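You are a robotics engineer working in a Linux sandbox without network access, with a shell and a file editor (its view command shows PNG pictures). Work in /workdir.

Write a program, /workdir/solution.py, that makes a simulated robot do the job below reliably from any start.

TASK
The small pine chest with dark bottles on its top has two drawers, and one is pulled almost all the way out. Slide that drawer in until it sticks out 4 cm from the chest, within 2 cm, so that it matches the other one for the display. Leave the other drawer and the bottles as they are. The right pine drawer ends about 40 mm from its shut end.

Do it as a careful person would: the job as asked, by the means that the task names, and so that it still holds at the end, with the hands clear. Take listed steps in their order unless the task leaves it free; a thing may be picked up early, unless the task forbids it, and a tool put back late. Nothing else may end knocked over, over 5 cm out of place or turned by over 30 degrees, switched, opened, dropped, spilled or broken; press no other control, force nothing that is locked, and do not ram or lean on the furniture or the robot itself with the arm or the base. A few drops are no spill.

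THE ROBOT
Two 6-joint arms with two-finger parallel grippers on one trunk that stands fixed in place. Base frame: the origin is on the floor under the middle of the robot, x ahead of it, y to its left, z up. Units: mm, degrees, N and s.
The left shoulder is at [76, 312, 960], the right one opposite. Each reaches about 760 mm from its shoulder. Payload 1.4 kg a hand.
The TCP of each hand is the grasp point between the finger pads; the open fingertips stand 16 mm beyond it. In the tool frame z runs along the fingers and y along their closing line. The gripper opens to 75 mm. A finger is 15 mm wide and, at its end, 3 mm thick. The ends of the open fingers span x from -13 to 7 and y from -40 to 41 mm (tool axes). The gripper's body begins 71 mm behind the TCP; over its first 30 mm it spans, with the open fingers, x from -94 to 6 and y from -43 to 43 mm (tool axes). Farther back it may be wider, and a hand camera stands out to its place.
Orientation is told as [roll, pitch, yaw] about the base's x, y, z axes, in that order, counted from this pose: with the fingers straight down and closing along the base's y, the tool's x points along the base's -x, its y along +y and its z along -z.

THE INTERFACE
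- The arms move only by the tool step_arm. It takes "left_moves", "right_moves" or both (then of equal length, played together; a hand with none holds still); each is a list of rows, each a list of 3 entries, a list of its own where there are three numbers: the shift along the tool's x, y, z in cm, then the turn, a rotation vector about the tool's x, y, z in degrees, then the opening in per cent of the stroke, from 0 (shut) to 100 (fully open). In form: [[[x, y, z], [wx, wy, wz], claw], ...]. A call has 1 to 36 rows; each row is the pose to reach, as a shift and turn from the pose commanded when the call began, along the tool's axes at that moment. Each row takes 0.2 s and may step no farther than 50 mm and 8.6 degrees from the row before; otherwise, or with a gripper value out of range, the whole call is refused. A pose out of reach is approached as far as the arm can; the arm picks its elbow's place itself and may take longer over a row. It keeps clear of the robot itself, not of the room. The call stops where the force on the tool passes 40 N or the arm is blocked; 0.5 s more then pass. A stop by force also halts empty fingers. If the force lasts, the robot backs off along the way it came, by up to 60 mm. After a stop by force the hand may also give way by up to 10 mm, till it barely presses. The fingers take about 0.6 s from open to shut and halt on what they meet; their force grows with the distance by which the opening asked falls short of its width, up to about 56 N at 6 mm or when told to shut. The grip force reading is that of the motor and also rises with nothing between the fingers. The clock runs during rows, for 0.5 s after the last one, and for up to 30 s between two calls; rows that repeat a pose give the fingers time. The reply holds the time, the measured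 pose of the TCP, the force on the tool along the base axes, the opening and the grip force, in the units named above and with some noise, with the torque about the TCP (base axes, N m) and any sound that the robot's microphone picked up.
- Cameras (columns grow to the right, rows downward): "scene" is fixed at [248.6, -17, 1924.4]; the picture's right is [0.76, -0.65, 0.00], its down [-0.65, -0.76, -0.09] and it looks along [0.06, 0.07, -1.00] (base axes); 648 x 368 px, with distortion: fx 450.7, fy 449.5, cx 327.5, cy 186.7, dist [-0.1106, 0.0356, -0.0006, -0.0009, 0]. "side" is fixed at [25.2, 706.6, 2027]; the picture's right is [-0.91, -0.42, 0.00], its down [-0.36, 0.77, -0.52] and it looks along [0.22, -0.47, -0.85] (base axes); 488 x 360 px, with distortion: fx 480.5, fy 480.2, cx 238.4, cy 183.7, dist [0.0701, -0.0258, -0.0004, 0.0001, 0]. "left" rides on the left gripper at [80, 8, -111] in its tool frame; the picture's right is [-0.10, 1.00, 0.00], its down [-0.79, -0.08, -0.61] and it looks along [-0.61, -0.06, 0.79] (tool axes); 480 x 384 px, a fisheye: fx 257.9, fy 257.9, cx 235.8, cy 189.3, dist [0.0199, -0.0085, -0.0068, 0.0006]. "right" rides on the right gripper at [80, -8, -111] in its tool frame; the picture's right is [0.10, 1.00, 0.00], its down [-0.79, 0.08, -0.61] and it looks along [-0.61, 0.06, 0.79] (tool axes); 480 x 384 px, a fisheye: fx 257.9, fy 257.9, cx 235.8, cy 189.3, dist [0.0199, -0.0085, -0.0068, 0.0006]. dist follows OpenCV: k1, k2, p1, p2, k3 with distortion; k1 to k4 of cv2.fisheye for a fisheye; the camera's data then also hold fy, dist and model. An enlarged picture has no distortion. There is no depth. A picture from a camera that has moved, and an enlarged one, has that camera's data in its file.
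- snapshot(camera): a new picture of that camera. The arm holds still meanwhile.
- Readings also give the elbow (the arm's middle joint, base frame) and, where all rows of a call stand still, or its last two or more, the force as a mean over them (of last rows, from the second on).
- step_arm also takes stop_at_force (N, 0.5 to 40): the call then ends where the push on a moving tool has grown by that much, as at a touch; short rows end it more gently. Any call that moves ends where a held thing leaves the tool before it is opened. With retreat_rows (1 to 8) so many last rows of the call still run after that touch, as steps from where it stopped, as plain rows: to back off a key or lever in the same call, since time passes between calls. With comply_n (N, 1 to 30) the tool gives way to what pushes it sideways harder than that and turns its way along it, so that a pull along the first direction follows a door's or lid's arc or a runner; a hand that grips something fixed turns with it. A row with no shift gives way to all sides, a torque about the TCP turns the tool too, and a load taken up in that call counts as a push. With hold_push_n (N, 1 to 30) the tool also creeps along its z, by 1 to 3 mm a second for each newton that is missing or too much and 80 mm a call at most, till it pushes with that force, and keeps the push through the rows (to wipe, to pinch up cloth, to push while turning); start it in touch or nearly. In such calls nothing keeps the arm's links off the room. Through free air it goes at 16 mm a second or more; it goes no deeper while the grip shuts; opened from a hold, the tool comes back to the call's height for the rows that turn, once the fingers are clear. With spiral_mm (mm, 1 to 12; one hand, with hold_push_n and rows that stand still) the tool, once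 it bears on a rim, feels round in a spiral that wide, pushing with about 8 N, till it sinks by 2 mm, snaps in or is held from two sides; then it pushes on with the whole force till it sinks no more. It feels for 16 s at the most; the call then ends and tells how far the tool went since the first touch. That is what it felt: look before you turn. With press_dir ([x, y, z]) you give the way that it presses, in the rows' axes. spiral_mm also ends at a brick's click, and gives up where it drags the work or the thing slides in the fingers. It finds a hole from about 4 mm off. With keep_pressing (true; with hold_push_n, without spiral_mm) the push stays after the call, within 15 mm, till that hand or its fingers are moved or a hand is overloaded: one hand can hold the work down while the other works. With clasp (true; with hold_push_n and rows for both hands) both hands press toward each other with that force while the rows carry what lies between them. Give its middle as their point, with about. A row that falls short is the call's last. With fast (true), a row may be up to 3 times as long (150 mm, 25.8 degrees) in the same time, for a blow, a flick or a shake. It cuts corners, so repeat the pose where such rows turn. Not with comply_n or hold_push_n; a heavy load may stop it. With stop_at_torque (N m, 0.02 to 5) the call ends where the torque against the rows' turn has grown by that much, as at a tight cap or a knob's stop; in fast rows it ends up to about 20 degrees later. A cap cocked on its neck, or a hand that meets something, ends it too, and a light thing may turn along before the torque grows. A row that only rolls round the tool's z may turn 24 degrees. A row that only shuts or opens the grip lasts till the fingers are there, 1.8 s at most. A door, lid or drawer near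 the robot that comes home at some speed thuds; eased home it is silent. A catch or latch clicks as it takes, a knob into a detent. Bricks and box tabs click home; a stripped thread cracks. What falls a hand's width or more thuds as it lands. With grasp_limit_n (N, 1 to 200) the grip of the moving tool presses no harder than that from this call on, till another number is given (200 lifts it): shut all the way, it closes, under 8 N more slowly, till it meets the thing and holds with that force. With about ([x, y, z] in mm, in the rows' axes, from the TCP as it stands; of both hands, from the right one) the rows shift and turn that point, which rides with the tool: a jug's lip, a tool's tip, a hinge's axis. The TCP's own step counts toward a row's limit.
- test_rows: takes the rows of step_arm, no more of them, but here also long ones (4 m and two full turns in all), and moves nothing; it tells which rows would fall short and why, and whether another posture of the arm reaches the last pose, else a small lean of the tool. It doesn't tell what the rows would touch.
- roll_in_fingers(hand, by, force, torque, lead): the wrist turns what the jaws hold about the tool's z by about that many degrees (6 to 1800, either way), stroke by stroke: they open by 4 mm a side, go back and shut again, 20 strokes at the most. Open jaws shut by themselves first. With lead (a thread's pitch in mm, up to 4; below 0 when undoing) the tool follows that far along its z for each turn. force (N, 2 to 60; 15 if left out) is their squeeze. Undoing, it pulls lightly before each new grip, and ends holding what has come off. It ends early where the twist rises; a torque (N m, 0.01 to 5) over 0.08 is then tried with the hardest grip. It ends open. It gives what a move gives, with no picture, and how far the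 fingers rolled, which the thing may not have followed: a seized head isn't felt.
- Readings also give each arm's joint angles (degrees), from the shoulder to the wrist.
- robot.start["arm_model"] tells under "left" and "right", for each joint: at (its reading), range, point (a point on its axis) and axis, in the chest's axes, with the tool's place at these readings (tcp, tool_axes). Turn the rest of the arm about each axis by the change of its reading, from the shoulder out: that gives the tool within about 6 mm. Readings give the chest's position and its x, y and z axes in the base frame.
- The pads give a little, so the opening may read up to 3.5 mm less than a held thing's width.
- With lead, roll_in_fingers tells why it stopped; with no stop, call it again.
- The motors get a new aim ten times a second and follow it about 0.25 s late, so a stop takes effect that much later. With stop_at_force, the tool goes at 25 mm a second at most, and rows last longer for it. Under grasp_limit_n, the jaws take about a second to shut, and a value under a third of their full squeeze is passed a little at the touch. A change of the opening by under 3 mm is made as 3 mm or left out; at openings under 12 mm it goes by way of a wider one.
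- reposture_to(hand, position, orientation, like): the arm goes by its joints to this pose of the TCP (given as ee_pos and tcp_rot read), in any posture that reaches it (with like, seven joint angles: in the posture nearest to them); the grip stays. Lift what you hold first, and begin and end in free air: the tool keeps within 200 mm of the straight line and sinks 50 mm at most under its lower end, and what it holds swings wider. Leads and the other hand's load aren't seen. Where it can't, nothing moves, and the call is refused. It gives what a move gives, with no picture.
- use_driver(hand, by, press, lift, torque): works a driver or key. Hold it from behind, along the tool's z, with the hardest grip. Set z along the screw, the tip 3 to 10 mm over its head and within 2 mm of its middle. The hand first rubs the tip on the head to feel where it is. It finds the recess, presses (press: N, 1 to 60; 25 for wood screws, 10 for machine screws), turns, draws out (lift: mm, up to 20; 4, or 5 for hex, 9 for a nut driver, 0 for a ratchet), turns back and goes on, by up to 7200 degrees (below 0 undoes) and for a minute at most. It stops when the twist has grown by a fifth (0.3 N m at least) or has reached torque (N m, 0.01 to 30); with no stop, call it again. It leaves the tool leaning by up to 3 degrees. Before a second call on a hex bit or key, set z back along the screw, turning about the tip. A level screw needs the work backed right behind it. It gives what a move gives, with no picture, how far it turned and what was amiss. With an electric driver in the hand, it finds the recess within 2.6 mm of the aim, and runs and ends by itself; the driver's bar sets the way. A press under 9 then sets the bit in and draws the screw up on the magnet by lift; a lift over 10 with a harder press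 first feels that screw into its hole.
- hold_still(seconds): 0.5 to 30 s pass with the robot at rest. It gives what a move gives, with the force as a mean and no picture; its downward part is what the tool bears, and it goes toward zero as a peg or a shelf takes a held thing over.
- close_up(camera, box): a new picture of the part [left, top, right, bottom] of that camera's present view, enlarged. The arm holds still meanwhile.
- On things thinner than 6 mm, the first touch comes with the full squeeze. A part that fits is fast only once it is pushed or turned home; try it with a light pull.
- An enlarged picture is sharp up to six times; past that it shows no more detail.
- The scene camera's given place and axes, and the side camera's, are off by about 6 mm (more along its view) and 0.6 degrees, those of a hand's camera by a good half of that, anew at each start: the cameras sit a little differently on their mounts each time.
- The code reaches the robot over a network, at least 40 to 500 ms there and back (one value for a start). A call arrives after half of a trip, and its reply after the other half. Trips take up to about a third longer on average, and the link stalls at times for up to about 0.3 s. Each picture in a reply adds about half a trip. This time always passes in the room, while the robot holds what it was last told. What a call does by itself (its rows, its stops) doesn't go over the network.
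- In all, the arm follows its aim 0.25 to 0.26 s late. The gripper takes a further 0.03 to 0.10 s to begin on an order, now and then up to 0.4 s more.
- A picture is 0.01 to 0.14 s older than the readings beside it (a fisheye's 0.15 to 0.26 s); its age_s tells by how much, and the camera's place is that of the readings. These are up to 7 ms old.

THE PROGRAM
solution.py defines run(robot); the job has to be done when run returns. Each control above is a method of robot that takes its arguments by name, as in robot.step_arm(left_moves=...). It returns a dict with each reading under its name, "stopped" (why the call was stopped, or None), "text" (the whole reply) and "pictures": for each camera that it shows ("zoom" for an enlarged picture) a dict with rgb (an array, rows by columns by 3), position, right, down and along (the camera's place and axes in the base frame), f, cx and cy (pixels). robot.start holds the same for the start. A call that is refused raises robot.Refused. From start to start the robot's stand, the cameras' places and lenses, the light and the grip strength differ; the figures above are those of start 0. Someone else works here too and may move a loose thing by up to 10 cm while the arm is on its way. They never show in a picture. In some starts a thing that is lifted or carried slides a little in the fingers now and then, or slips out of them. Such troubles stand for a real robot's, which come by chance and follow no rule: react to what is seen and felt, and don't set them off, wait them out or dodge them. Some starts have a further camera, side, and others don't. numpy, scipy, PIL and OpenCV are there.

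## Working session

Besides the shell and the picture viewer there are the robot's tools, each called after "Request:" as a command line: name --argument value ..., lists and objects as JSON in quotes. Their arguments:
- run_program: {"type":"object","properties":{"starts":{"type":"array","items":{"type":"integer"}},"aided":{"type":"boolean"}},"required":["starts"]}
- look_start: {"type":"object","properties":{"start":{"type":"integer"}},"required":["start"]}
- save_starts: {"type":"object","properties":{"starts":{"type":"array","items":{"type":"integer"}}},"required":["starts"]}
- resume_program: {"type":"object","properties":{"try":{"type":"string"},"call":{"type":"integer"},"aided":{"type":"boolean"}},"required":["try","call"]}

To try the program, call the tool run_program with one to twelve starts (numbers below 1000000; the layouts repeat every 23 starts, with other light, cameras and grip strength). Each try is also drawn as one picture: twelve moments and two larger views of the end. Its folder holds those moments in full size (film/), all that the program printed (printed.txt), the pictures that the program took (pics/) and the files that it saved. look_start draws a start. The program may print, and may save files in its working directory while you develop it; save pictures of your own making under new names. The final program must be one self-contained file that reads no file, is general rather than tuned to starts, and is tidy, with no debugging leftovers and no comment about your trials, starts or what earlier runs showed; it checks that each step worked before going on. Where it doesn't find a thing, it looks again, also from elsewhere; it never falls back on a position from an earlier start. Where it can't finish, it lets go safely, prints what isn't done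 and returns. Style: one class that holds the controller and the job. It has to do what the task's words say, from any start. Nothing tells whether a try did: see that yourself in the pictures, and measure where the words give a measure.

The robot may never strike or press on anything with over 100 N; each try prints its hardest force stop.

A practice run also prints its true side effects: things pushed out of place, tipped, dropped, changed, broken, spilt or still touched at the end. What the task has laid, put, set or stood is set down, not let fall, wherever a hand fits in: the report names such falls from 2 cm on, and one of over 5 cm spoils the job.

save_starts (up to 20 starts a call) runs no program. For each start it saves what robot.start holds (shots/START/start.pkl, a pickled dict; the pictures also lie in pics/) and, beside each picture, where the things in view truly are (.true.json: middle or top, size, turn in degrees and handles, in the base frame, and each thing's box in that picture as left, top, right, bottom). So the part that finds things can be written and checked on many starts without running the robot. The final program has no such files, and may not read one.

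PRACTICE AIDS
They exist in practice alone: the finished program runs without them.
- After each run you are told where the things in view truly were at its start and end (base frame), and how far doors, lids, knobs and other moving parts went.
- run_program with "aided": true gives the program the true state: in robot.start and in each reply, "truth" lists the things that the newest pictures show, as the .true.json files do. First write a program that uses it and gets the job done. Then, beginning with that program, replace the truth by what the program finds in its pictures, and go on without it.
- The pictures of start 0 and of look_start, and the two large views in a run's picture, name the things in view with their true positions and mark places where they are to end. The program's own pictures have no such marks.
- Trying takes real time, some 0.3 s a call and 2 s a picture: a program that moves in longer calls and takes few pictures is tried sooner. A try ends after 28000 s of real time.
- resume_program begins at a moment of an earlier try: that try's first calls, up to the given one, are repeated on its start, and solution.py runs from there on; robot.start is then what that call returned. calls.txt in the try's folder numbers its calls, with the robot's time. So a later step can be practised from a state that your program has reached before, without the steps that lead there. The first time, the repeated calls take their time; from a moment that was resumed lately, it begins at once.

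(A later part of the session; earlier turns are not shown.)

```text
truly, at the end (base frame, mm): right pine drawer middle [562.0, 37.0, 927.0], slid to 42.6 (shut 0.0, open 100.0); kitchen scale middle [410.0, -185.0, 889.0], turned -90.0 degrees; kitchen scale tare button middle [324.0, -240.0, 899.0], slid to -0.0 (shut 0.0, open 2.0); handwritten sign card middle [559.0, 12.0, 1028.0], turned -72.0 degrees; wooden card holder middle [559.0, 12.0, 1005.0], turned -72.0 degrees; dropper cap middle [600.0, 21.0, 1051.0], turned -141.0 degrees; dropper cap middle [618.0, -11.0, 1051.0], turned -85.0 degrees; dropper bottle middle [600.0, 21.0, 1030.0], turned -141.0 degrees; dropper bottle middle [618.0, -11.0, 1030.0], turned -85.0 degrees; mist cap middle [616.0, 70.0, 1075.0], turned -78.0 degrees; dropper cap middle [653.0, -1.0, 1051.0], turned -142.0 degrees; mist bottle middle [616.0, 70.0, 1030.0], turned -78.0 degrees; dropper bottle middle [653.0, -1.0, 1030.0], turned -142.0 degrees; dropper cap middle [643.0, 34.0, 1051.0], turned -146.0 degrees; dropper bottle middle [643.0, 34.0, 1030.0], turned -146.0 degrees; dropper cap middle [598.0, 120.0, 1062.0], turned -87.0 degrees
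truly, parts that move: right pine drawer slides from 0 (shut) to 100 (open) mm: 90 at the start, 42.6 to 90 on the way, 42.6 at the end; kitchen scale tare button slides from 0 (shut) to 2 (open) mm: -0 at the start, -0 to -0 on the way, -0 at the end; left pine drawer slides from 0 (shut) to 100 (open) mm: 43 at the start, 43 to 43 on the way, 43 at the end
.9, -0.9] j4 65.1 60.0 
The drawer sticks out 86 mm.
  move right [ 377.8   58.  1071.7] 41 -1 -> [377.7, 57.6, 1074.6] [-2.6, -5.9, -4.0] j4 80.9 60.0 
  fit hand [ 245.   52. 1105.] [545.2 124.9 986.1   4.4  -1.5  -0.9  86.3  40.5] 0.76 true 90.0
  move right [393.3  46.9 938.9] 50 -1 -> [392.7, 47.9, 935.5] [1.5, 3.7, -0.2] j4 31.5 60.0 
  move right [467.5  45.2 938.9] 50 -1 -> [463.7, 46.4, 940.6] [-3.5, -3.7, -0.1] j4 30.3 60.0 
  move right [470.8  45.2 938.9] 50 -1 -> [466.4, 46.7, 940.6] [-5.0, -4.4, -0.8] j4 30.4 60.0 
  move right [393.3  46.9 938.9] 50 -1 -> [396.2, 47.5, 934.0] [2.4, 3.3, -0.2] j4 30.8 60.0 
  move right [ 377.8   58.  1071.7] 50 -1 -> [377.8, 55.6, 1072.6] [-1.8, -6.0, -3.2] j4 64.6 60.0 
  move right [ 329.1 -107.9 1081.7] 32 24 -> [331.5, -104.5, 1083.3] [0.1, 0.6, -0.6] j4 64.6 60.0 
  fit zoom [ 249.  -17. 1924.] [532.4 115.3 994.5   0.    0.   -0.6  57.5  41.3] 0.0 true 59.8
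  move right [ 377.8   58.  1071.7] 41 -1 -> [378.9, 58.4, 1073.3] [-0.6, -1.5, -0.6] j4 80.6 60.0 
  fit hand [ 246.   53. 1104.] [546.4 125.1 985.7   4.6  -1.6  -0.7  57.9  40.8] 0.83 true 59.8
  move right [ 329.1 -107.9 1081.7] 32 24 -> [330.9, -106.6, 1081.0] [1.7, 1.1, 3.0] j4 64.3 60.0 
  leads {'hand': np.float64(14.677195067508388)}
The drawer sticks out 58 mm.
  move right [ 373.1   56.6 1066. ] 41 -1 -> [373.7, 55.9, 1068.1] [5.6, 6.0, 5.5] j4 77.7 60.0 
  fit hand [ 241.   51. 1098.] [546.3 124.3 984.9   4.4  -1.5  -1.   57.6  41.1] 0.83 true 59.8
  move right [423.   46.2 937.2] 50 -1 -> [421.1, 49.7, 942.1] [1.5, 4.5, 1.6] j4 30.0 60.0 
  move right [488.1  44.8 937.2] 50 -1 -> [484.3, 45.9, 939.2] [-5.5, -4.0, -0.6] j4 29.9 60.0 
  move right [423.   46.2 937.2] 50 -1 -> [423.8, 46.1, 931.7] [3.1, 4.7, 0.7] j4 29.6 60.0 
  move right [ 373.1   56.6 1066. ] 50 -1 -> [372.6, 55.5, 1069.1] [-1.7, -5.4, -2.1] j4 62.6 60.0 
  move right [ 324.4 -109.4 1076. ] 32 24 -> [326.0, -108.0, 1075.8] [2.6, 1.2, 2.1] j4 63.2 60.0 
  fit zoom [ 249.  -17. 1924.] [534.4 106.5 962.3  -0.2   0.1   0.1  44.6  41.8] 0.0 true 42.6
  move right [ 373.1   56.6 1066. ] 41 -1 -> [371.7, 54.6, 1070.6] [-2.6, -6.9, -4.9] j4 77.4 60.0 
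  fit hand [ 238.   49. 1101.] [545.3 124.  986.3   4.4  -2.2  -1.3  41.5  41.1] 0.86 true 42.6
  move right [ 324.4 -109.4 1076. ] 32 24 -> [325.9, -107.1, 1075.6] [1.4, 2.5, 2.2] j4 63.4 60.0 
  leads {'hand': np.float64(15.036071603753012)}
The drawer sticks out 42 mm.
Done: the right drawer sticks out 42 mm, the left one 41 mm.

start 4: the program ran to its end; ended at 66 s after 29 calls; force stops 0; side effects: none; picture: runs/007_start4/film.png
truly, at the start (base frame, mm): right pine drawer middle [564.0, -13.0, 927.0], slid to 90.0 (shut 0.0, open 100.0); kitchen scale tare button middle [374.0, -290.0, 899.0], slid to -0.0 (shut 0.0, open 2.0); kitchen scale middle [460.0, -235.0, 889.0], turned -90.0 degrees; left pine drawer middle [611.0, 133.0, 927.0], slid to 43.0 (shut 0.0, open 100.0); wooden card holder middle [607.0, 148.0, 997.0], turned -88.0 degrees; handwritten sign card middle [610.0, 148.0, 1014.0], turned -88.0 degrees; dropper bottle middle [663.0, 182.0, 1030.0], turned -85.0 degrees; dropper bottle middle [666.0, 145.0, 1030.0], turned -85.0 degrees; dropper cap middle [663.0, 182.0, 1051.0], turned -85.0 degrees; wooden card holder middle [609.0, -38.0, 1005.0], turned -72.0 degrees; handwritten sign card middle [609.0, -38.0, 1028.0], turned -72.0 degrees; dropper bottle middle [667.0, 108.0, 1030.0], turned -90.0 degrees; dropper cap middle [666.0, 145.0, 1051.0], turned -85.0 degrees; dropper bottle middle [703.0, 182.0, 1030.0], turned -161.0 degrees; black marble bowl middle [743.0, 321.0, 903.0], turned -90.0 degrees; dropper bottle middle [648.0, 70.0, 1041.0], turned -87.0 degrees
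truly, at the end (base frame, mm): right pine drawer middle [610.0, -13.0, 927.0], slid to 44.4 (shut 0.0, open 100.0); kitchen scale middle [460.0, -235.0, 889.0], turned -90.0 degrees; kitchen scale tare button middle [374.0, -290.0, 899.0], slid to -0.0 (shut 0.0, open 2.0); handwritten sign card middle [609.0, -38.0, 1028.0], turned -72.0 degrees; wooden card holder middle [609.0, -38.0, 1005.0], turned -72.0 degrees; dropper cap middle [650.0, -29.0, 1051.0], turned -141.0 degrees; dropper cap middle [668.0, -61.0, 1051.0], turned -85.0 degrees; dropper bottle middle [650.0, -29.0, 1030.0], turned -141.0 degrees; dropper bottle middle [668.0, -61.0, 1030.0], turned -85.0 degrees; mist cap middle [666.0, 20.0, 1075.0], turned -78.0 degrees; dropper cap middle [703.0, -51.0, 1051.0], turned -142.0 degrees; mist bottle middle [666.0, 20.0, 1030.0], turned -78.0 degrees; dropper bottle middle [703.0, -51.0, 1030.0], turned -142.0 degrees; dropper cap middle [693.0, -16.0, 1051.0], turned -146.0 degrees; dropper bottle middle [693.0, -16.0, 1030.0], turned -146.0 degrees; left pine drawer middle [611.0, 133.0, 927.0], slid to 43.0 (shut 0.0, open 100.0)
truly, parts that move: right pine drawer slides from 0 (shut) to 100 (open) mm: 90 at the start, 44.4 to 90 on the way, 44.4 at the end; kitchen scale tare button slides from 0 (shut) to 2 (open) mm: -0 at the start, -0 to -0 on the way, -0 at the end; left pine drawer slides from 0 (shut) to 100 (open) mm: 43 at the start, 43 to 43 on the way, 43 at the end
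> [417.0, -2.9, 1052.1] [-3.8, -4.3, -3.5] j4 60.5 60.0 
  fit hand [ 284.  -13. 1083.] [597.3  48.2 962.3  -4.8   0.8   1.1  84.   39.6] 0.73 true 90.0
  move right [453.7 -20.7 931.1] 50 1 -> [452.0, -17.3, 936.7] [0.0, 0.8, 1.9] j4 17.9 60.0 
  move right [527.4 -19.8 931.1] 50 1 -> [522.7, -19.1, 931.6] [-4.8, -3.7, -1.2] j4 20.1 60.0 
  move right [530.4 -19.8 931.1] 50 1 -> [525.7, -18.6, 931.2] [-4.3, -2.2, -1.2] j4 20.3 60.0 
  move right [453.7 -20.7 931.1] 50 1 -> [455.3, -21.7, 927.1] [4.6, 4.0, 0.2] j4 17.4 60.0 
  move right [ 418.3   -1.2 1051.5] 50 1 -> [418.4, -1.6, 1046.2] [0.9, -0.4, -1.1] j4 46.2 60.0 
  move right [ 375.4 -168.7 1061.5] 32 26 -> [377.0, -166.5, 1059.6] [1.1, 2.0, 0.1] j4 58.8 60.0 
  fit zoom [ 532.  165. 1798.] [592.1  50.8 972.3  -0.   -0.   -0.5  46.7  39. ] 0.0 true 60.0
  move right [ 418.3   -1.2 1051.5] 41 1 -> [417.8, -2.0, 1053.1] [-4.2, -5.5, -5.4] j4 60.9 60.0 
  fit hand [ 285.  -12. 1084.] [599.3  48.2 962.7  -4.9   0.1   1.3  56.2  39.5] 0.8 true 60.0
  move right [ 375.4 -168.7 1061.5] 32 26 -> [377.5, -166.4, 1061.9] [-1.0, 0.8, -2.3] j4 58.8 60.0 
  leads {'hand': np.float64(15.778740028596113)}
The drawer sticks out 56 mm.
  move right [ 430.6  -11.3 1057.2] 41 1 -> [429.7, -13.1, 1058.7] [-3.9, -4.6, -4.5] j4 61.2 60.0 
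  fit hand [ 297.  -23. 1090.] [597.2  47.5 961.4  -4.9   0.1   1.   56.   40. ] 0.82 true 60.0
  move right [480.4 -19.7 929. ] 50 1 -> [478.9, -17.1, 933.4] [-0.2, 0.8, 1.7] j4 17.5 60.0 
  move right [542.4 -19.  929. ] 50 1 -> [537.5, -17.7, 930.4] [-4.4, -2.5, -0.5] j4 20.8 60.0 
  move right [545.7 -18.9 929. ] 50 1 -> [541.1, -17.9, 929.8] [-5.0, -2.4, -0.9] j4 21.0 60.0 
  move right [480.4 -19.7 929. ] 50 1 -> [481.2, -19.2, 924.2] [4.1, 2.7, -0.6] j4 17.5 60.0 
  move right [ 430.6  -11.3 1057.2] 50 1 -> [430.7, -11.3, 1047.8] [0.7, -0.9, -2.7] j4 45.9 60.0 
  move right [ 387.7 -178.8 1067.2] 32 26 -> [389.5, -178.5, 1062.5] [1.2, 1.0, -0.2] j4 60.2 60.0 
  fit zoom [ 532.  165. 1798.] [605.3  38.  958.4  -0.   -0.   -1.2  41.8  39.1] 0.0 true 44.4
  move right [ 430.6  -11.3 1057.2] 41 1 -> [429.1, -12.7, 1058.2] [-4.1, -5.4, -3.5] j4 61.1 60.0 
  fit hand [ 296.  -22. 1088.] [597.5  47.2 961.5  -4.7   0.    1.7  42.5  40.3] 0.83 true 44.4
  move right [ 387.7 -178.8 1067.2] 32 26 -> [390.1, -177.0, 1067.1] [3.5, 0.7, 3.1] j4 59.9 60.0 
  leads {'hand': np.float64(13.060810102249725)}
The drawer sticks out 42 mm.
Done: the right drawer sticks out 42 mm, the left one 40 mm.

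start 11: the program ran to its end; ended at 107 s after 41 calls; force stops 0; side effects: none; picture: runs/007_start11/film.png
truly, at the start (base frame, mm): right pine drawer middle [514.0, -13.0, 927.0], slid to 90.0 (shut 0.0, open 100.0); kitchen scale tare button middle [324.0, -290.0, 899.0], slid to -0.0 (shut 0.0, open 2.0); kitchen scale middle [410.0, -235.0, 889.0], turned -90.0 degrees; wooden card holder middle [559.0, -38.0, 1005.0], turned -72.0 degrees; handwritten sign card middle [559.0, -38.0, 1028.0], turned -72.0 degrees; wooden card holder middle [557.0, 148.0, 997.0], turned -88.0 degrees; handwritten sign card middle [560.0, 148.0, 1014.0], turned -88.0 degrees; dropper bottle middle [618.0, -61.0, 1030.0], turned -85.0 degrees
truly, at the end (base frame, mm): right pine drawer middle [563.0, -13.0, 927.0], slid to 40.9 (shut 0.0, open 100.0); kitchen scale middle [410.0, -235.0, 889.0], turned -90.0 degrees; kitchen scale tare button middle [324.0, -290.0, 899.0], slid to -0.0 (shut 0.0, open 2.0); handwritten sign card middle [559.0, -38.0, 1028.0], turned -72.0 degrees; wooden card holder middle [559.0, -38.0, 1005.0], turned -72.0 degrees; dropper cap middle [600.0, -29.0, 1051.0], turned -141.0 degrees; dropper cap middle [618.0, -61.0, 1051.0], turned -85.0 degrees; dropper bottle middle [600.0, -29.0, 1030.0], turned -141.0 degrees; dropper bottle middle [618.0, -61.0, 1030.0], turned -85.0 degrees; mist cap middle [616.0, 20.0, 1075.0], turned -78.0 degrees; dropper cap middle [653.0, -51.0, 1051.0], turned -142.0 degrees; mist bottle middle [616.0, 20.0, 1030.0], turned -78.0 degrees; dropper bottle middle [653.0, -51.0, 1030.0], turned -142.0 degrees; dropper cap middle [643.0, -16.0, 1051.0], turned -146.0 degrees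; dropper bottle middle [643.0, -16.0, 1030.0], turned -146.0 degrees; dropper cap middle [598.0, 70.0, 1062.0], turned -87.0 degrees
truly, parts that move: right pine drawer slides from 0 (shut) to 100 (open) mm: 90 at the start, 40.9 to 90 on the way, 40.9 at the end; kitchen scale tare button slides from 0 (shut) to 2 (open) mm: -0 at the start, -0 to -0 on the way, -0 at the end; left pine drawer slides from 0 (shut) to 100 (open) mm: 43 at the start, 43 to 43 on the way, 43 at the end
 -> [382.6, -10.4, 1054.2] [-2.8, -6.4, -5.4] j4 58.7 60.0 
  fit hand [ 250.  -23. 1085.] [548.8  51.8 961.7  -3.7  -0.7   1.9  51.1  41.9] 0.85 true 53.5
  move right [436.9 -19.2 925.5] 50 2 -> [436.6, -16.6, 932.1] [0.5, 3.5, 2.4] j4 15.6 60.0 
  move right [486.5 -17.5 925.5] 50 2 -> [482.9, -16.3, 926.4] [-4.3, -2.6, -1.4] j4 16.2 60.0 
  move right [489.8 -17.4 925.5] 50 2 -> [486.5, -16.9, 927.4] [-4.9, -3.0, -0.7] j4 16.3 60.0 
  move right [436.9 -19.2 925.5] 50 2 -> [439.2, -19.4, 922.0] [2.2, 1.8, 0.5] j4 15.0 60.0 
  move right [ 381.4  -10.9 1053.8] 50 2 -> [382.7, -10.8, 1045.9] [0.1, -0.3, -2.5] j4 46.0 60.0 
  move right [ 341.9 -179.2 1063.8] 32 27 -> [344.3, -180.0, 1059.5] [0.2, 1.2, -1.1] j4 60.1 60.0 
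  fit zoom [  15.   46. 1872.] [548.6  50.8 984.    0.   -0.    2.2  25.4  42.1] 0.0 true 47.0
  move right [ 381.4  -10.9 1053.8] 41 2 -> [380.8, -12.3, 1054.9] [-1.2, -1.9, -0.4] j4 58.6 60.0 
  fit hand [ 248.  -25. 1085.] [548.1  51.1 961.8  -3.8  -1.1   1.5  44.9  42.2] 0.84 true 47.0
  move right [ 341.9 -179.2 1063.8] 32 27 -> [343.7, -180.2, 1064.6] [2.0, 1.3, 2.8] j4 60.4 60.0 
  leads {'hand': np.float64(16.25547772698218)}
The drawer sticks out 45 mm.
  move right [ 377.8  -10.1 1052.7] 41 2 -> [378.1, -14.0, 1052.8] [-3.7, -5.0, -4.0] j4 58.2 60.0 
  fit hand [ 246.  -26. 1083.] [549.   52.3 960.6  -3.6  -0.3   2.1  45.7  42.2] 0.85 true 47.0
  move right [443.3 -19.2 925.6] 50 2 -> [441.7, -17.4, 932.5] [-0.8, -1.2, 1.5] j4 15.5 60.0 
  move right [493.5 -17.5 925.6] 50 2 -> [489.3, -18.4, 927.4] [-4.7, -2.8, 0.0] j4 16.2 60.0 
  move right [496.2 -17.5 925.6] 50 2 -> [492.4, -17.8, 927.3] [-5.1, -3.6, -1.0] j4 16.4 60.0 
  move right [443.3 -19.2 925.6] 50 2 -> [443.2, -19.1, 920.2] [3.8, 2.1, 0.4] j4 15.0 60.0 
  move right [ 377.8  -10.1 1052.7] 50 2 -> [377.0, -9.0, 1044.9] [1.6, 0.1, -3.0] j4 46.3 60.0 
  move right [ 338.3 -178.5 1062.7] 32 27 -> [339.7, -178.2, 1061.7] [1.1, 1.7, 0.6] j4 60.3 60.0 
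  fit zoom [  15.   46. 1872.] [560.9  78.2 967.4  -0.   -0.    2.5  11.6  42.3] 0.0 true 40.9
  move right [ 377.8  -10.1 1052.7] 41 2 -> [373.7, -10.3, 1057.4] [-2.8, -3.8, -4.0] j4 59.7 60.0 
  fit hand [ 241.  -23. 1088.] [548.6  51.1 961.6  -3.7  -0.9   1.5  39.1  42.1] 0.86 true 40.9
  move right [ 338.3 -178.5 1062.7] 32 27 -> [341.0, -177.2, 1064.7] [2.7, 1.7, 2.7] j4 60.4 60.0 
  leads {'hand': np.float64(16.788384395832026)}
The drawer sticks out 39 mm.
Done: the right drawer sticks out 39 mm, the left one 42 mm.

start 3: the program ran to its end; ended at 71 s after 42 calls; force stops 0; side effects: none; picture: runs/007_start3/film.png
truly, at the start (base frame, mm): right pine drawer middle [514.0, 37.0, 927.0], slid to 90.0 (shut 0.0, open 100.0); kitchen scale tare button middle [324.0, -240.0, 899.0], slid to -0.0 (shut 0.0, open 2.0); kitchen scale middle [410.0, -185.0, 889.0], turned -90.0 degrees; wooden card holder middle [557.0, 198.0, 997.0], turned -88.0 degrees; handwritten sign card middle [560.0, 198.0, 1014.0], turned -88.0 degrees; dropper bottle middle [613.0, 232.0, 1030.0], turned -85.0 degrees; left pine drawer middle [561.0, 183.0, 927.0], slid to 43.0 (shut 0.0, open 100.0); dropper cap middle [613.0, 232.0, 1051.0], turned -85.0 degrees
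truly, at the end (base frame, mm): right pine drawer middle [561.0, 37.0, 927.0], slid to 43.0 (shut 0.0, open 100.0); kitchen scale middle [410.0, -185.0, 889.0], turned -90.0 degrees; kitchen scale tare button middle [324.0, -240.0, 899.0], slid to -0.0 (shut 0.0, open 2.0); handwritten sign card middle [559.0, 12.0, 1028.0], turned -72.0 degrees; wooden card holder middle [559.0, 12.0, 1005.0], turned -72.0 degrees; dropper cap middle [618.0, -11.0, 1051.0], turned -85.0 degrees; dropper cap middle [600.0, 21.0, 1051.0], turned -141.0 degrees; dropper bottle middle [618.0, -11.0, 1030.0], turned -85.0 degrees; dropper bottle middle [600.0, 21.0, 1030.0], turned -141.0 degrees; dropper cap middle [653.0, -1.0, 1051.0], turned -142.0 degrees; dropper bottle middle [653.0, -1.0, 1030.0], turned -142.0 degrees; mist cap middle [616.0, 70.0, 1075.0], turned -78.0 degrees; dropper cap middle [643.0, 34.0, 1051.0], turned -146.0 degrees; mist bottle middle [616.0, 70.0, 1030.0], turned -78.0 degrees; dropper bottle middle [643.0, 34.0, 1030.0], turned -146.0 degrees; dropper cap middle [598.0, 120.0, 1062.0], turned -87.0 degrees
truly, parts that move: right pine drawer slides from 0 (shut) to 100 (open) mm: 90 at the start, 38.8 to 90 on the way, 43 at the end; kitchen scale tare button slides from 0 (shut) to 2 (open) mm: -0 at the start, -0 to -0 on the way, -0 at the end; left pine drawer slides from 0 (shut) to 100 (open) mm: 43 at the start, 43 to 43 on the way, 43 at the end
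38.4] 50 1 -> [405.5, 18.0, 934.6] [4.5, 5.7, 0.1] j4 23.4 60.0 
  move right [ 375.9   15.9 1031.4] 50 1 -> [376.1, 15.1, 1022.9] [0.6, -0.7, -2.6] j4 45.5 60.0 
  move right [ 342.4 -141.4 1076.4] 32 26 -> [342.1, -140.4, 1071.9] [1.8, 1.2, 0.0] j4 62.7 60.0 
  fit zoom [  62.   33. 1890.] [554.6  90.5 976.5  -0.3  -0.8   0.5  60.1  42.6] 0.88 true 60.2
  fit zoom [ 295. -689. 1577.] [547.6 118.8 972.    0.5  -0.1  -0.1  59.3  42.9] 0.66 true 60.2
  leads {'room': np.float64(25.076709783820274)}
The drawer sticks out 60 mm.
  move right [ 385.2   26.  1066.5] 41 1 -> [384.9, 24.3, 1068.8] [-3.0, -5.5, -3.8] j4 68.7 60.0 
  fit hand [ 251.   14. 1099.] [548.9  97.  964.9   0.    0.    3.   60.2  42.5] 0.0 true 60.2
  move right [ 375.3   15.9 1031.5] 50 1 -> [376.9, 17.2, 1029.3] [1.3, 1.9, 2.4] j4 46.1 60.0 
  fit hand [ 240.    8. 1040.] [556.8 103.8 994.3   1.4  -0.7   1.4  60.   42.6] 0.0 true 60.2
  move right [ 341.8 -141.4 1076.5] 32 26 -> [342.9, -141.0, 1071.2] [-0.4, 1.8, -1.4] j4 62.3 60.0 
  fit zoom [  62.   33. 1890.] [554.2  90.5 977.1  -0.3  -0.8   0.5  59.9  42.4] 0.88 true 60.2
  fit zoom [ 295. -689. 1577.] [548.6 122.2 969.6   0.6  -0.    0.   59.6  43.2] 0.67 true 60.2
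  move right [ 384.7   26.  1067.1] 41 1 -> [384.7, 24.7, 1068.8] [-2.4, -5.7, -3.2] j4 68.4 60.0 
  fit hand [ 251.   15. 1099.] [541.5  99.4 966.6  -0.4  -0.3   5.2  59.9  42.6] 0.0 true 60.2
  move right [ 374.8   15.9 1032.1] 50 1 -> [376.6, 17.3, 1028.9] [2.5, 4.6, 1.9] j4 46.6 60.0 
  fit hand [ 240.    9. 1040.] [564.9 106.7 991.2   0.2  -0.    1.9  59.8  42.4] 0.0 true 60.2
  move right [432.9  16.4 939.1] 50 1 -> [433.0, 17.7, 945.9] [-0.7, 0.5, 2.7] j4 24.1 60.0 
  move right [487.6  16.9 939.1] 50 1 -> [483.3, 17.4, 941.3] [-3.9, -2.6, -0.2] j4 24.7 60.0 
  move right [492.1  16.9 939.1] 50 1 -> [487.8, 16.9, 940.3] [-4.8, -3.8, -1.3] j4 24.7 60.0 
  move right [432.9  16.4 939.1] 50 1 -> [434.1, 15.8, 933.1] [3.2, 4.2, -0.9] j4 23.9 60.0 
  move right [ 374.8   15.9 1032.1] 50 1 -> [375.1, 15.3, 1022.6] [0.9, 0.6, -2.3] j4 45.9 60.0 
  move right [ 341.2 -141.4 1077.1] 32 26 -> [341.8, -140.1, 1071.7] [-0.6, -0.7, -4.2] j4 62.6 60.0 
  fit zoom [  62.   33. 1890.] [553.8  90.3 978.   -0.3  -0.8   0.5  42.9  42.3] 0.88 true 43.0
  fit zoom [ 295. -689. 1577.] [547.5 118.1 972.9   0.4  -0.2  -0.1  42.3  42.7] 0.72 true 43.0
  leads {'room': np.float64(22.14296945460108)}
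The drawer sticks out 43 mm.
Done: the right drawer sticks out 43 mm, the left one 42 mm.

start 7: the program ran to its end; ended at 69 s after 37 calls; force stops 0; side effects: none; picture: runs/007_start7/film.png
truly, at the start (base frame, mm): right pine drawer middle [564.0, -13.0, 927.0], slid to 90.0 (shut 0.0, open 100.0); kitchen scale tare button middle [374.0, -290.0, 899.0], slid to -0.0 (shut 0.0, open 2.0); kitchen scale middle [460.0, -235.0, 889.0], turned -90.0 degrees; left pine drawer middle [611.0, 133.0, 927.0], slid to 43.0 (shut 0.0, open 100.0); wooden card holder middle [607.0, 148.0, 997.0], turned -88.0 degrees; handwritten sign card middle [610.0, 148.0, 1014.0], turned -88.0 degrees; dropper bottle middle [663.0, 182.0, 1030.0], turned -85.0 degrees; copal resin lump middle [719.0, 332.0, 907.0], turned -44.0 degrees; dropper bottle middle [666.0, 145.0, 1030.0], turned -85.0 degrees; dropper cap middle [663.0, 182.0, 1051.0], turned -85.0 degrees; wooden card holder middle [609.0, -38.0, 1005.0], turned -72.0 degrees; copal resin lump middle [724.0, 307.0, 909.0], turned -9.0 degrees; handwritten sign card middle [609.0, -38.0, 1028.0], turned -72.0 degrees; dropper bottle middle [667.0, 108.0, 1030.0], turned -90.0 degrees; dropper cap middle [666.0, 145.0, 1051.0], turned -85.0 degrees; dropper bottle middle [703.0, 182.0, 1030.0], turned -161.0 degrees
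truly, at the end (base frame, mm): right pine drawer middle [612.0, -13.0, 927.0], slid to 42.4 (shut 0.0, open 100.0); kitchen scale middle [460.0, -235.0, 889.0], turned -90.0 degrees; kitchen scale tare button middle [374.0, -290.0, 899.0], slid to -0.0 (shut 0.0, open 2.0); handwritten sign card middle [609.0, -38.0, 1028.0], turned -72.0 degrees; wooden card holder middle [609.0, -38.0, 1005.0], turned -72.0 degrees; dropper cap middle [650.0, -29.0, 1051.0], turned -141.0 degrees; dropper bottle middle [650.0, -29.0, 1030.0], turned -141.0 degrees; dropper cap middle [668.0, -61.0, 1051.0], turned -85.0 degrees; dropper bottle middle [668.0, -61.0, 1030.0], turned -85.0 degrees; mist cap middle [666.0, 20.0, 1075.0], turned -78.0 degrees; mist bottle middle [666.0, 20.0, 1030.0], turned -78.0 degrees; dropper cap middle [703.0, -51.0, 1051.0], turned -142.0 degrees; dropper bottle middle [703.0, -51.0, 1030.0], turned -142.0 degrees; dropper cap middle [693.0, -16.0, 1051.0], turned -146.0 degrees; dropper bottle middle [693.0, -16.0, 1030.0], turned -146.0 degrees; dropper cap middle [648.0, 70.0, 1062.0], turned -87.0 degrees
truly, parts that move: right pine drawer slides from 0 (shut) to 100 (open) mm: 90 at the start, 42.4 to 90 on the way, 42.4 at the end; kitchen scale tare button slides from 0 (shut) to 2 (open) mm: -0 at the start, -0 to -0 on the way, -0 at the end; left pine drawer slides from 0 (shut) to 100 (open) mm: 43 at the start, 43 to 43 on the way, 43 at the end
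 [452.7  -0.5 935.7] 50 0 -> [453.7, 0.9, 943.0] [-1.4, 0.8, 1.8] j4 20.9 59.9 
  move right [516.7   0.  935.7] 50 0 -> [512.6, 0.2, 936.0] [-4.7, -3.4, -0.4] j4 22.3 59.9 
  move right [521.8   0.1 935.7] 50 0 -> [517.9, 1.3, 937.1] [-2.1, -1.7, -1.2] j4 23.1 59.9 
  move right [452.7  -0.5 935.7] 50 0 -> [452.1, -1.6, 930.4] [3.7, 4.3, 0.5] j4 20.8 59.9 
  move right [ 424.7   -0.7 1028.7] 50 0 -> [425.2, -1.6, 1019.8] [1.7, 0.5, -1.6] j4 40.4 59.9 
  move right [ 391.  -158.  1073.7] 32 25 -> [393.0, -157.9, 1067.8] [1.2, 0.7, -1.9] j4 61.4 59.9 
  fit zoom [ 347.    6. 1824.] [604.1  73.8 973.7   0.4  -0.6   0.4  55.8  42.4] 0.77 true 56.3
  leads {'room': np.float64(29.016883971687115)}
The drawer sticks out 56 mm.
  move right [ 434.5    9.7 1063.7] 41 0 -> [433.2, 8.3, 1065.8] [-6.4, -9.1, -7.5] j4 67.0 59.9 
  fit hand [ 301.   -2. 1096.] [587.7  80.6 965.1  -0.2   0.4   3.2  56.3  42.4] 0.0 true 56.3
  move right [ 424.6   -0.3 1028.7] 50 0 -> [424.2, 3.9, 1025.1] [3.6, 4.2, 2.7] j4 42.4 59.9 
  fit hand [ 288.   -5. 1036.] [600.8  73.4 943.8  -1.7   1.3   2.4  55.8  42.3] 0.0 true 56.3
  move right [ 390.6 -157.5 1073.7] 32 25 -> [391.7, -156.9, 1069.0] [0.3, -0.3, -2.4] j4 61.7 59.9 
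  fit zoom [ 347.    6. 1824.] [603.8  73.6 974.8   0.4  -0.6   0.4  55.7  42.3] 0.77 true 56.3
  move right [ 434.2    9.5 1064.8] 41 0 -> [430.9, 9.9, 1066.6] [-3.3, -5.6, -3.8] j4 67.0 59.9 
  fit hand [ 298.   -0. 1097.] [584.5  82.2 966.2  -0.3   0.    2.8  55.7  42.5] 0.0 true 56.3
  move right [ 424.3   -0.6 1029.8] 50 0 -> [423.8, -0.0, 1023.5] [-0.7, -2.2, -1.3] j4 40.9 59.9 
  fit hand [ 288.   -9. 1034.] [598.3  64.6 995.7  -0.1   0.5   2.1  55.4  42. ] 0.0 true 56.3
  move right [486.5  -0.2 936.8] 50 0 -> [486.5, 1.3, 943.5] [0.5, 2.1, 1.7] j4 21.9 59.9 
  move right [533.3   0.1 936.8] 50 0 -> [529.9, 2.2, 938.0] [-5.3, -3.7, -1.2] j4 24.5 59.9 
  move right [536.6   0.2 936.8] 50 0 -> [532.0, 2.5, 937.4] [-5.5, -3.3, -1.0] j4 24.6 59.9 
  move right [486.5  -0.2 936.8] 50 0 -> [486.7, -1.3, 929.7] [4.9, 3.5, 0.5] j4 21.9 59.9 
  move right [ 424.3   -0.6 1029.8] 50 0 -> [424.1, 0.2, 1018.7] [1.3, 0.4, -1.9] j4 40.8 59.9 
  move right [ 390.3 -157.8 1074.8] 32 25 -> [390.7, -156.7, 1068.6] [0.3, 2.1, -1.1] j4 61.5 59.9 
  fit zoom [ 347.    6. 1824.] [603.9  73.7 974.6   0.4  -0.7   0.4  41.9  42.3] 0.81 true 42.4
  leads {'room': np.float64(28.377542162056173)}
The drawer sticks out 42 mm.
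Done: the right drawer sticks out 42 mm, the left one 42 mm.

start 12: the program ran to its end; ended at 67 s after 27 calls; force stops 0; side effects: none; picture: runs/007_start12/film.png
truly, at the start (base frame, mm): right pine drawer middle [514.0, -13.0, 927.0], slid to 90.0 (shut 0.0, open 100.0); kitchen scale tare button middle [324.0, -290.0, 899.0], slid to -0.0 (shut 0.0, open 2.0); kitchen scale middle [410.0, -235.0, 889.0], turned -90.0 degrees; wooden card holder middle [559.0, -38.0, 1005.0], turned -72.0 degrees; handwritten sign card middle [559.0, -38.0, 1028.0], turned -72.0 degrees; dropper bottle middle [618.0, -61.0, 1030.0], turned -85.0 degrees; wooden card holder middle [557.0, 148.0, 997.0], turned -88.0 degrees; handwritten sign card middle [560.0, 148.0, 1014.0], turned -88.0 degrees
truly, at the end (base frame, mm): right pine drawer middle [565.0, -13.0, 927.0], slid to 39.6 (shut 0.0, open 100.0); kitchen scale tare button middle [324.0, -290.0, 899.0], slid to -0.0 (shut 0.0, open 2.0); kitchen scale middle [410.0, -235.0, 889.0], turned -90.0 degrees; handwritten sign card middle [558.0, -38.0, 1028.0], turned -72.0 degrees; wooden card holder middle [558.0, -38.0, 1005.0], turned -72.0 degrees; dropper cap middle [600.0, -29.0, 1051.0], turned -141.0 degrees; dropper cap middle [618.0, -61.0, 1051.0], turned -85.0 degrees; dropper bottle middle [600.0, -29.0, 1030.0], turned -141.0 degrees; dropper bottle middle [618.0, -61.0, 1030.0], turned -85.0 degrees; mist cap middle [616.0, 20.0, 1075.0], turned -78.0 degrees; dropper cap middle [653.0, -51.0, 1051.0], turned -142.0 degrees; mist bottle middle [616.0, 20.0, 1030.0], turned -78.0 degrees; dropper bottle middle [653.0, -51.0, 1030.0], turned -142.0 degrees; dropper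 cap middle [643.0, -16.0, 1051.0], turned -146.0 degrees; dropper bottle middle [643.0, -16.0, 1030.0], turned -146.0 degrees; dropper cap middle [598.0, 70.0, 1062.0], turned -87.0 degrees
truly, parts that move: right pine drawer slides from 0 (shut) to 100 (open) mm: 90 at the start, 15 to 90 on the way, 39.6 at the end; kitchen scale tare button slides from 0 (shut) to 2 (open) mm: -0 at the start, -0 to -0 on the way, -0 at the end; left pine drawer slides from 0 (shut) to 100 (open) mm: 43 at the start, 43 to 43 on the way, 43 at the end
978.2   0.2  -0.8  -0.3  89.9  44. ] 0.7 true 90.0
  move right [ 379.2 -409.7 1010. ] 10 0 -> [377.8, -409.9, 1005.2] [0.0, 0.0, -1.5] j4 75.6 60.0 
  move right [ 318.6 -166.9 1073.2] 32 25 -> [319.3, -168.5, 1072.2] [2.5, 1.1, 2.0] j4 63.8 60.0 
The drawer sticks out 90 mm.
  move right [ 364.7   -0.2 1063.2] 41 0 -> [365.1, -0.6, 1064.0] [-2.6, -4.4, -2.3] j4 64.7 60.0 
  fit hand [ 232.   -9. 1094.] [559.9  57.8 986.9   1.7  -3.3  -2.3  89.6  42.4] 0.77 true 90.0
  move right [400.9 -10.2 935.9] 50 0 -> [400.3, -8.6, 941.4] [-0.2, 0.7, 1.4] j4 22.0 60.0 
  move right [511.6 -10.9 935.9] 50 0 -> [508.3, -11.0, 937.8] [-4.7, -3.3, -0.3] j4 22.3 60.0 
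  move right [514.3 -11.  935.9] 50 0 -> [511.6, -10.0, 937.8] [-4.5, -2.6, -1.4] j4 22.6 60.0 
  move right [400.9 -10.2 935.9] 50 0 -> [403.1, -8.5, 934.2] [3.6, 3.7, -1.2] j4 20.8 60.0 
  move right [ 364.7   -0.2 1063.2] 50 0 -> [363.0, -0.9, 1057.5] [0.4, -3.2, -3.4] j4 52.9 60.0 
  move right [ 318.6 -166.9 1073.2] 32 25 -> [320.6, -164.2, 1072.3] [1.7, 2.8, 0.8] j4 62.8 60.0 
  fit zoom [ 293.   64. 1931.] [534.4  61.5 975.7  -0.2   0.2  -0.5  14.3  42. ] 0.79 true 15.1
  fit zoom [-167. -749. 1869.] [543.3  53.9 987.3  -0.3  -1.1  -1.3  14.   44.5] 0.39 true 15.1
  leads {'hand': np.float64(25.08761633829438)}
The drawer sticks out 14 mm.
  move right [ 363.9   -0.2 1065.7] 41 0 -> [361.7, -2.2, 1065.0] [-2.2, -4.7, -2.9] j4 64.7 60.0 
  fit hand [ 229.  -10. 1095.] [560.3  57.3 987.5   1.9  -4.6  -3.   16.3  43.4] 0.8 true 15.1
  move right [471.7  -9.5 931.9] 50 0 -> [471.2, -10.8, 937.3] [-1.3, -0.2, 0.5] j4 20.4 60.0 
  move right [503.2  -9.8 931.9] 50 0 -> [501.5, -8.8, 935.1] [-3.8, -2.9, -1.9] j4 20.2 60.0 
  move right [478.2  -9.6 931.9] 50 0 -> [485.8, -7.9, 934.5] [4.4, 3.4, 1.2] j4 18.7 7.6 
  move right [469.4  -9.5 931.9] 50 0 -> [476.2, -8.0, 934.7] [4.1, 2.3, 0.9] j4 18.6 7.6 
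  move right [471.7  -9.5 931.9] 50 0 -> [474.3, -9.4, 932.0] [2.3, 2.0, 0.5] j4 19.1 59.8 
  move right [ 363.9   -0.2 1065.7] 50 0 -> [362.7, 1.3, 1058.5] [0.7, 0.9, -3.0] j4 54.2 59.8 
  move right [ 317.6 -166.8 1075.7] 32 25 -> [319.1, -165.2, 1073.8] [0.8, 0.8, -0.2] j4 63.4 59.8 
  fit zoom [ 293.   64. 1931.] [534.7  61.6 974.4  -0.1   0.3  -0.4  38.9  41.9] 0.79 true 39.6
  fit zoom [-167. -749. 1869.] [535.9  45.5 996.4  -1.1   1.7  -2.2  25.   51. ] 0.0 true 39.6
  leads {'hand': np.float64(25.08761633829438)}
The drawer sticks out 39 mm.
Done: the right drawer sticks out 39 mm, the left one 42 mm.

start 9: the program ran to its end; ended at 60 s after 23 calls; force stops 0; side effects: none; picture: runs/007_start9/film.png
truly, at the start (base frame, mm): right pine drawer middle [514.0, 37.0, 927.0], slid to 90.0 (shut 0.0, open 100.0); kitchen scale tare button middle [324.0, -240.0, 899.0], slid to -0.0 (shut 0.0, open 2.0); kitchen scale middle [410.0, -185.0, 889.0], turned -90.0 degrees; wooden card holder middle [557.0, 198.0, 997.0], turned -88.0 degrees; handwritten sign card middle [560.0, 198.0, 1014.0], turned -88.0 degrees; left pine drawer middle [561.0, 183.0, 927.0], slid to 43.0 (shut 0.0, open 100.0); dropper bottle middle [613.0, 232.0, 1030.0], turned -85.0 degrees; dropper cap middle [613.0, 232.0, 1051.0], turned -85.0 degrees
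truly, at the end (base frame, mm): right pine drawer middle [562.0, 37.0, 927.0], slid to 42.5 (shut 0.0, open 100.0); kitchen scale tare button middle [324.0, -240.0, 899.0], slid to -0.0 (shut 0.0, open 2.0); kitchen scale middle [410.0, -185.0, 889.0], turned -90.0 degrees; handwritten sign card middle [560.0, 198.0, 1014.0], turned -88.0 degrees; wooden card holder middle [557.0, 198.0, 997.0], turned -88.0 degrees; dropper cap middle [613.0, 232.0, 1051.0], turned -85.0 degrees; dropper bottle middle [613.0, 232.0, 1030.0], turned -85.0 degrees; left pine drawer middle [561.0, 183.0, 927.0], slid to 43.0 (shut 0.0, open 100.0); dropper cap middle [616.0, 195.0, 1051.0], turned -85.0 degrees; dropper bottle middle [616.0, 195.0, 1030.0], turned -85.0 degrees; dropper cap middle [653.0, 232.0, 1051.0], turned -161.0 degrees; dropper cap middle [617.0, 158.0, 1051.0], turned -90.0 degrees; dropper bottle middle [653.0, 232.0, 1030.0], turned -161.0 degrees; dropper bottle middle [617.0, 158.0, 1030.0], turned -90.0 degrees; dropper cap middle [598.0, 120.0, 1062.0], turned -87.0 degrees; dropper bottle middle [598.0, 120.0, 1041.0], turned -87.0 degrees
truly, parts that move: right pine drawer slides from 0 (shut) to 100 (open) mm: 90 at the start, 42.5 to 90 on the way, 42.5 at the end; kitchen scale tare button slides from 0 (shut) to 2 (open) mm: -0 at the start, -0 to -0 on the way, -0 at the end; left pine drawer slides from 0 (shut) to 100 (open) mm: 43 at the start, 43 to 43 on the way, 43 at the end
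 112.4 970.6   0.6  -0.1  -0.   89.4  41.5] 0.73 true 90.0
  fit zoom [ 221.  -14. 1928.] [550.2 111.5 971.5   0.3  -0.5  -0.4  89.6  42.6] 0.77 true 90.0
  fit zoom [-130.  714. 1967.] [546.  113.1 979.2  -0.5  -0.9  -0.7  89.8  43.6] 0.68 true 90.0
  move left [ 336.6  342.8 1071.5] 32 -25 -> [337.7, 345.5, 1070.3] [2.7, 2.1, 2.3] j4 70.2 60.0 
The drawer sticks out 90 mm.
  move left [ 379.8   49.6 1061.5] 41 0 -> [379.1, 49.7, 1062.1] [-3.6, 6.1, -5.2] j4 58.2 60.0 
  fit hand [ 245.   59. 1094.] [542.7 105.7 965.1  -1.3   0.6   0.4  89.9  42.5] 0.82 true 90.0
  move left [392.1  33.7 930.3] 50 0 -> [392.4, 34.2, 935.1] [1.2, -0.1, 1.3] j4 17.5 60.0 
  move left [469.4  33.2 930.3] 50 0 -> [465.4, 34.0, 930.2] [-4.6, 2.3, -0.8] j4 16.1 60.0 
  move left [473.8  33.2 930.3] 50 0 -> [469.8, 34.1, 930.0] [-4.5, 3.0, -1.1] j4 16.2 60.0 
  move left [392.1  33.7 930.3] 50 0 -> [395.2, 32.3, 927.7] [2.6, -2.2, 0.0] j4 16.8 60.0 
  move left [ 379.8   49.6 1061.5] 50 0 -> [380.5, 48.6, 1054.8] [0.5, 0.0, -2.3] j4 46.2 60.0 
  move left [ 336.6  342.8 1071.5] 32 -25 -> [333.9, 343.4, 1071.1] [-2.1, -1.7, -3.7] j4 70.2 60.0 
  fit zoom [ 221.  -14. 1928.] [550.2 111.5 972.5   0.2  -0.4  -0.4  59.8  42.8] 0.83 true 60.1
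  fit zoom [-130.  714. 1967.] [547.5 111.1 976.1  -0.3  -0.9   0.3  61.4  42.1] 0.44 true 60.1
  leads {'hand': np.float64(12.133063053263736)}
The drawer sticks out 60 mm.
  move left [ 379.8   49.5 1062.5] 41 0 -> [377.9, 50.8, 1062.5] [-1.9, 4.1, -3.5] j4 58.0 60.0 
  fit hand [ 244.   60. 1095.] [541.8 106.4 965.1  -1.3  -0.1   0.2  60.1  42.9] 0.84 true 60.1
  move left [419.7  34.7 928.1] 50 0 -> [419.5, 31.2, 933.2] [0.5, -0.6, 1.5] j4 16.2 60.0 
  move left [487.5  34.3 928.1] 50 0 -> [483.2, 35.0, 928.6] [-4.7, 3.2, -0.8] j4 15.7 60.0 
  move left [491.7  34.2 928.1] 50 0 -> [487.5, 34.7, 929.0] [-5.1, 2.9, -0.4] j4 15.9 60.0 
  move left [419.7  34.7 928.1] 50 0 -> [422.1, 34.3, 924.4] [4.0, -3.0, -0.1] j4 15.0 60.0 
  move left [ 379.8   49.5 1062.5] 50 0 -> [380.6, 49.9, 1054.9] [0.1, 0.8, -3.1] j4 45.8 60.0 
  move left [ 336.7  342.8 1072.5] 32 -25 -> [335.9, 343.7, 1071.3] [-2.5, -1.1, -2.2] j4 70.1 60.0 
  fit zoom [ 221.  -14. 1928.] [549.3 111.3 974.1   0.1  -0.6  -0.4  41.8  42.4] 0.84 true 42.5
  fit zoom [-130.  714. 1967.] [543.4 116.3 982.4  -0.6  -0.6   0.5  44.   42.7] 0.46 true 42.5
  leads {'hand': np.float64(10.181085871683806)}
The drawer sticks out 42 mm.
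Done: the right drawer sticks out 42 mm, the left one 42 mm.

start 13: the program ran to its end; ended at 82 s after 39 calls; force stops 0; side effects: none; picture: runs/007_start13/film.png
truly, at the start (base frame, mm): right pine drawer middle [514.0, -13.0, 927.0], slid to 90.0 (shut 0.0, open 100.0); kitchen scale tare button middle [324.0, -290.0, 899.0], slid to -0.0 (shut 0.0, open 2.0); kitchen scale middle [410.0, -235.0, 889.0], turned -90.0 degrees; wooden card holder middle [559.0, -38.0, 1005.0], turned -72.0 degrees; handwritten sign card middle [559.0, -38.0, 1028.0], turned -72.0 degrees; dropper bottle middle [618.0, -61.0, 1030.0], turned -85.0 degrees; wooden card holder middle [557.0, 148.0, 997.0], turned -88.0 degrees; handwritten sign card middle [560.0, 148.0, 1014.0], turned -88.0 degrees
truly, at the end (base frame, mm): right pine drawer middle [563.0, -13.0, 927.0], slid to 40.8 (shut 0.0, open 100.0); kitchen scale middle [410.0, -235.0, 889.0], turned -90.0 degrees; kitchen scale tare button middle [324.0, -290.0, 899.0], slid to -0.0 (shut 0.0, open 2.0); handwritten sign card middle [559.0, -38.0, 1028.0], turned -72.0 degrees; wooden card holder middle [559.0, -38.0, 1005.0], turned -72.0 degrees; dropper cap middle [600.0, -29.0, 1051.0], turned -141.0 degrees; dropper bottle middle [600.0, -29.0, 1030.0], turned -141.0 degrees; dropper cap middle [618.0, -61.0, 1051.0], turned -85.0 degrees; dropper bottle middle [618.0, -61.0, 1030.0], turned -85.0 degrees; mist cap middle [616.0, 20.0, 1075.0], turned -78.0 degrees; dropper cap middle [653.0, -51.0, 1051.0], turned -142.0 degrees; mist bottle middle [616.0, 20.0, 1030.0], turned -78.0 degrees; dropper bottle middle [653.0, -51.0, 1030.0], turned -142.0 degrees; dropper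 cap middle [643.0, -16.0, 1051.0], turned -146.0 degrees; dropper bottle middle [643.0, -16.0, 1030.0], turned -146.0 degrees; dropper cap middle [598.0, 70.0, 1062.0], turned -87.0 degrees
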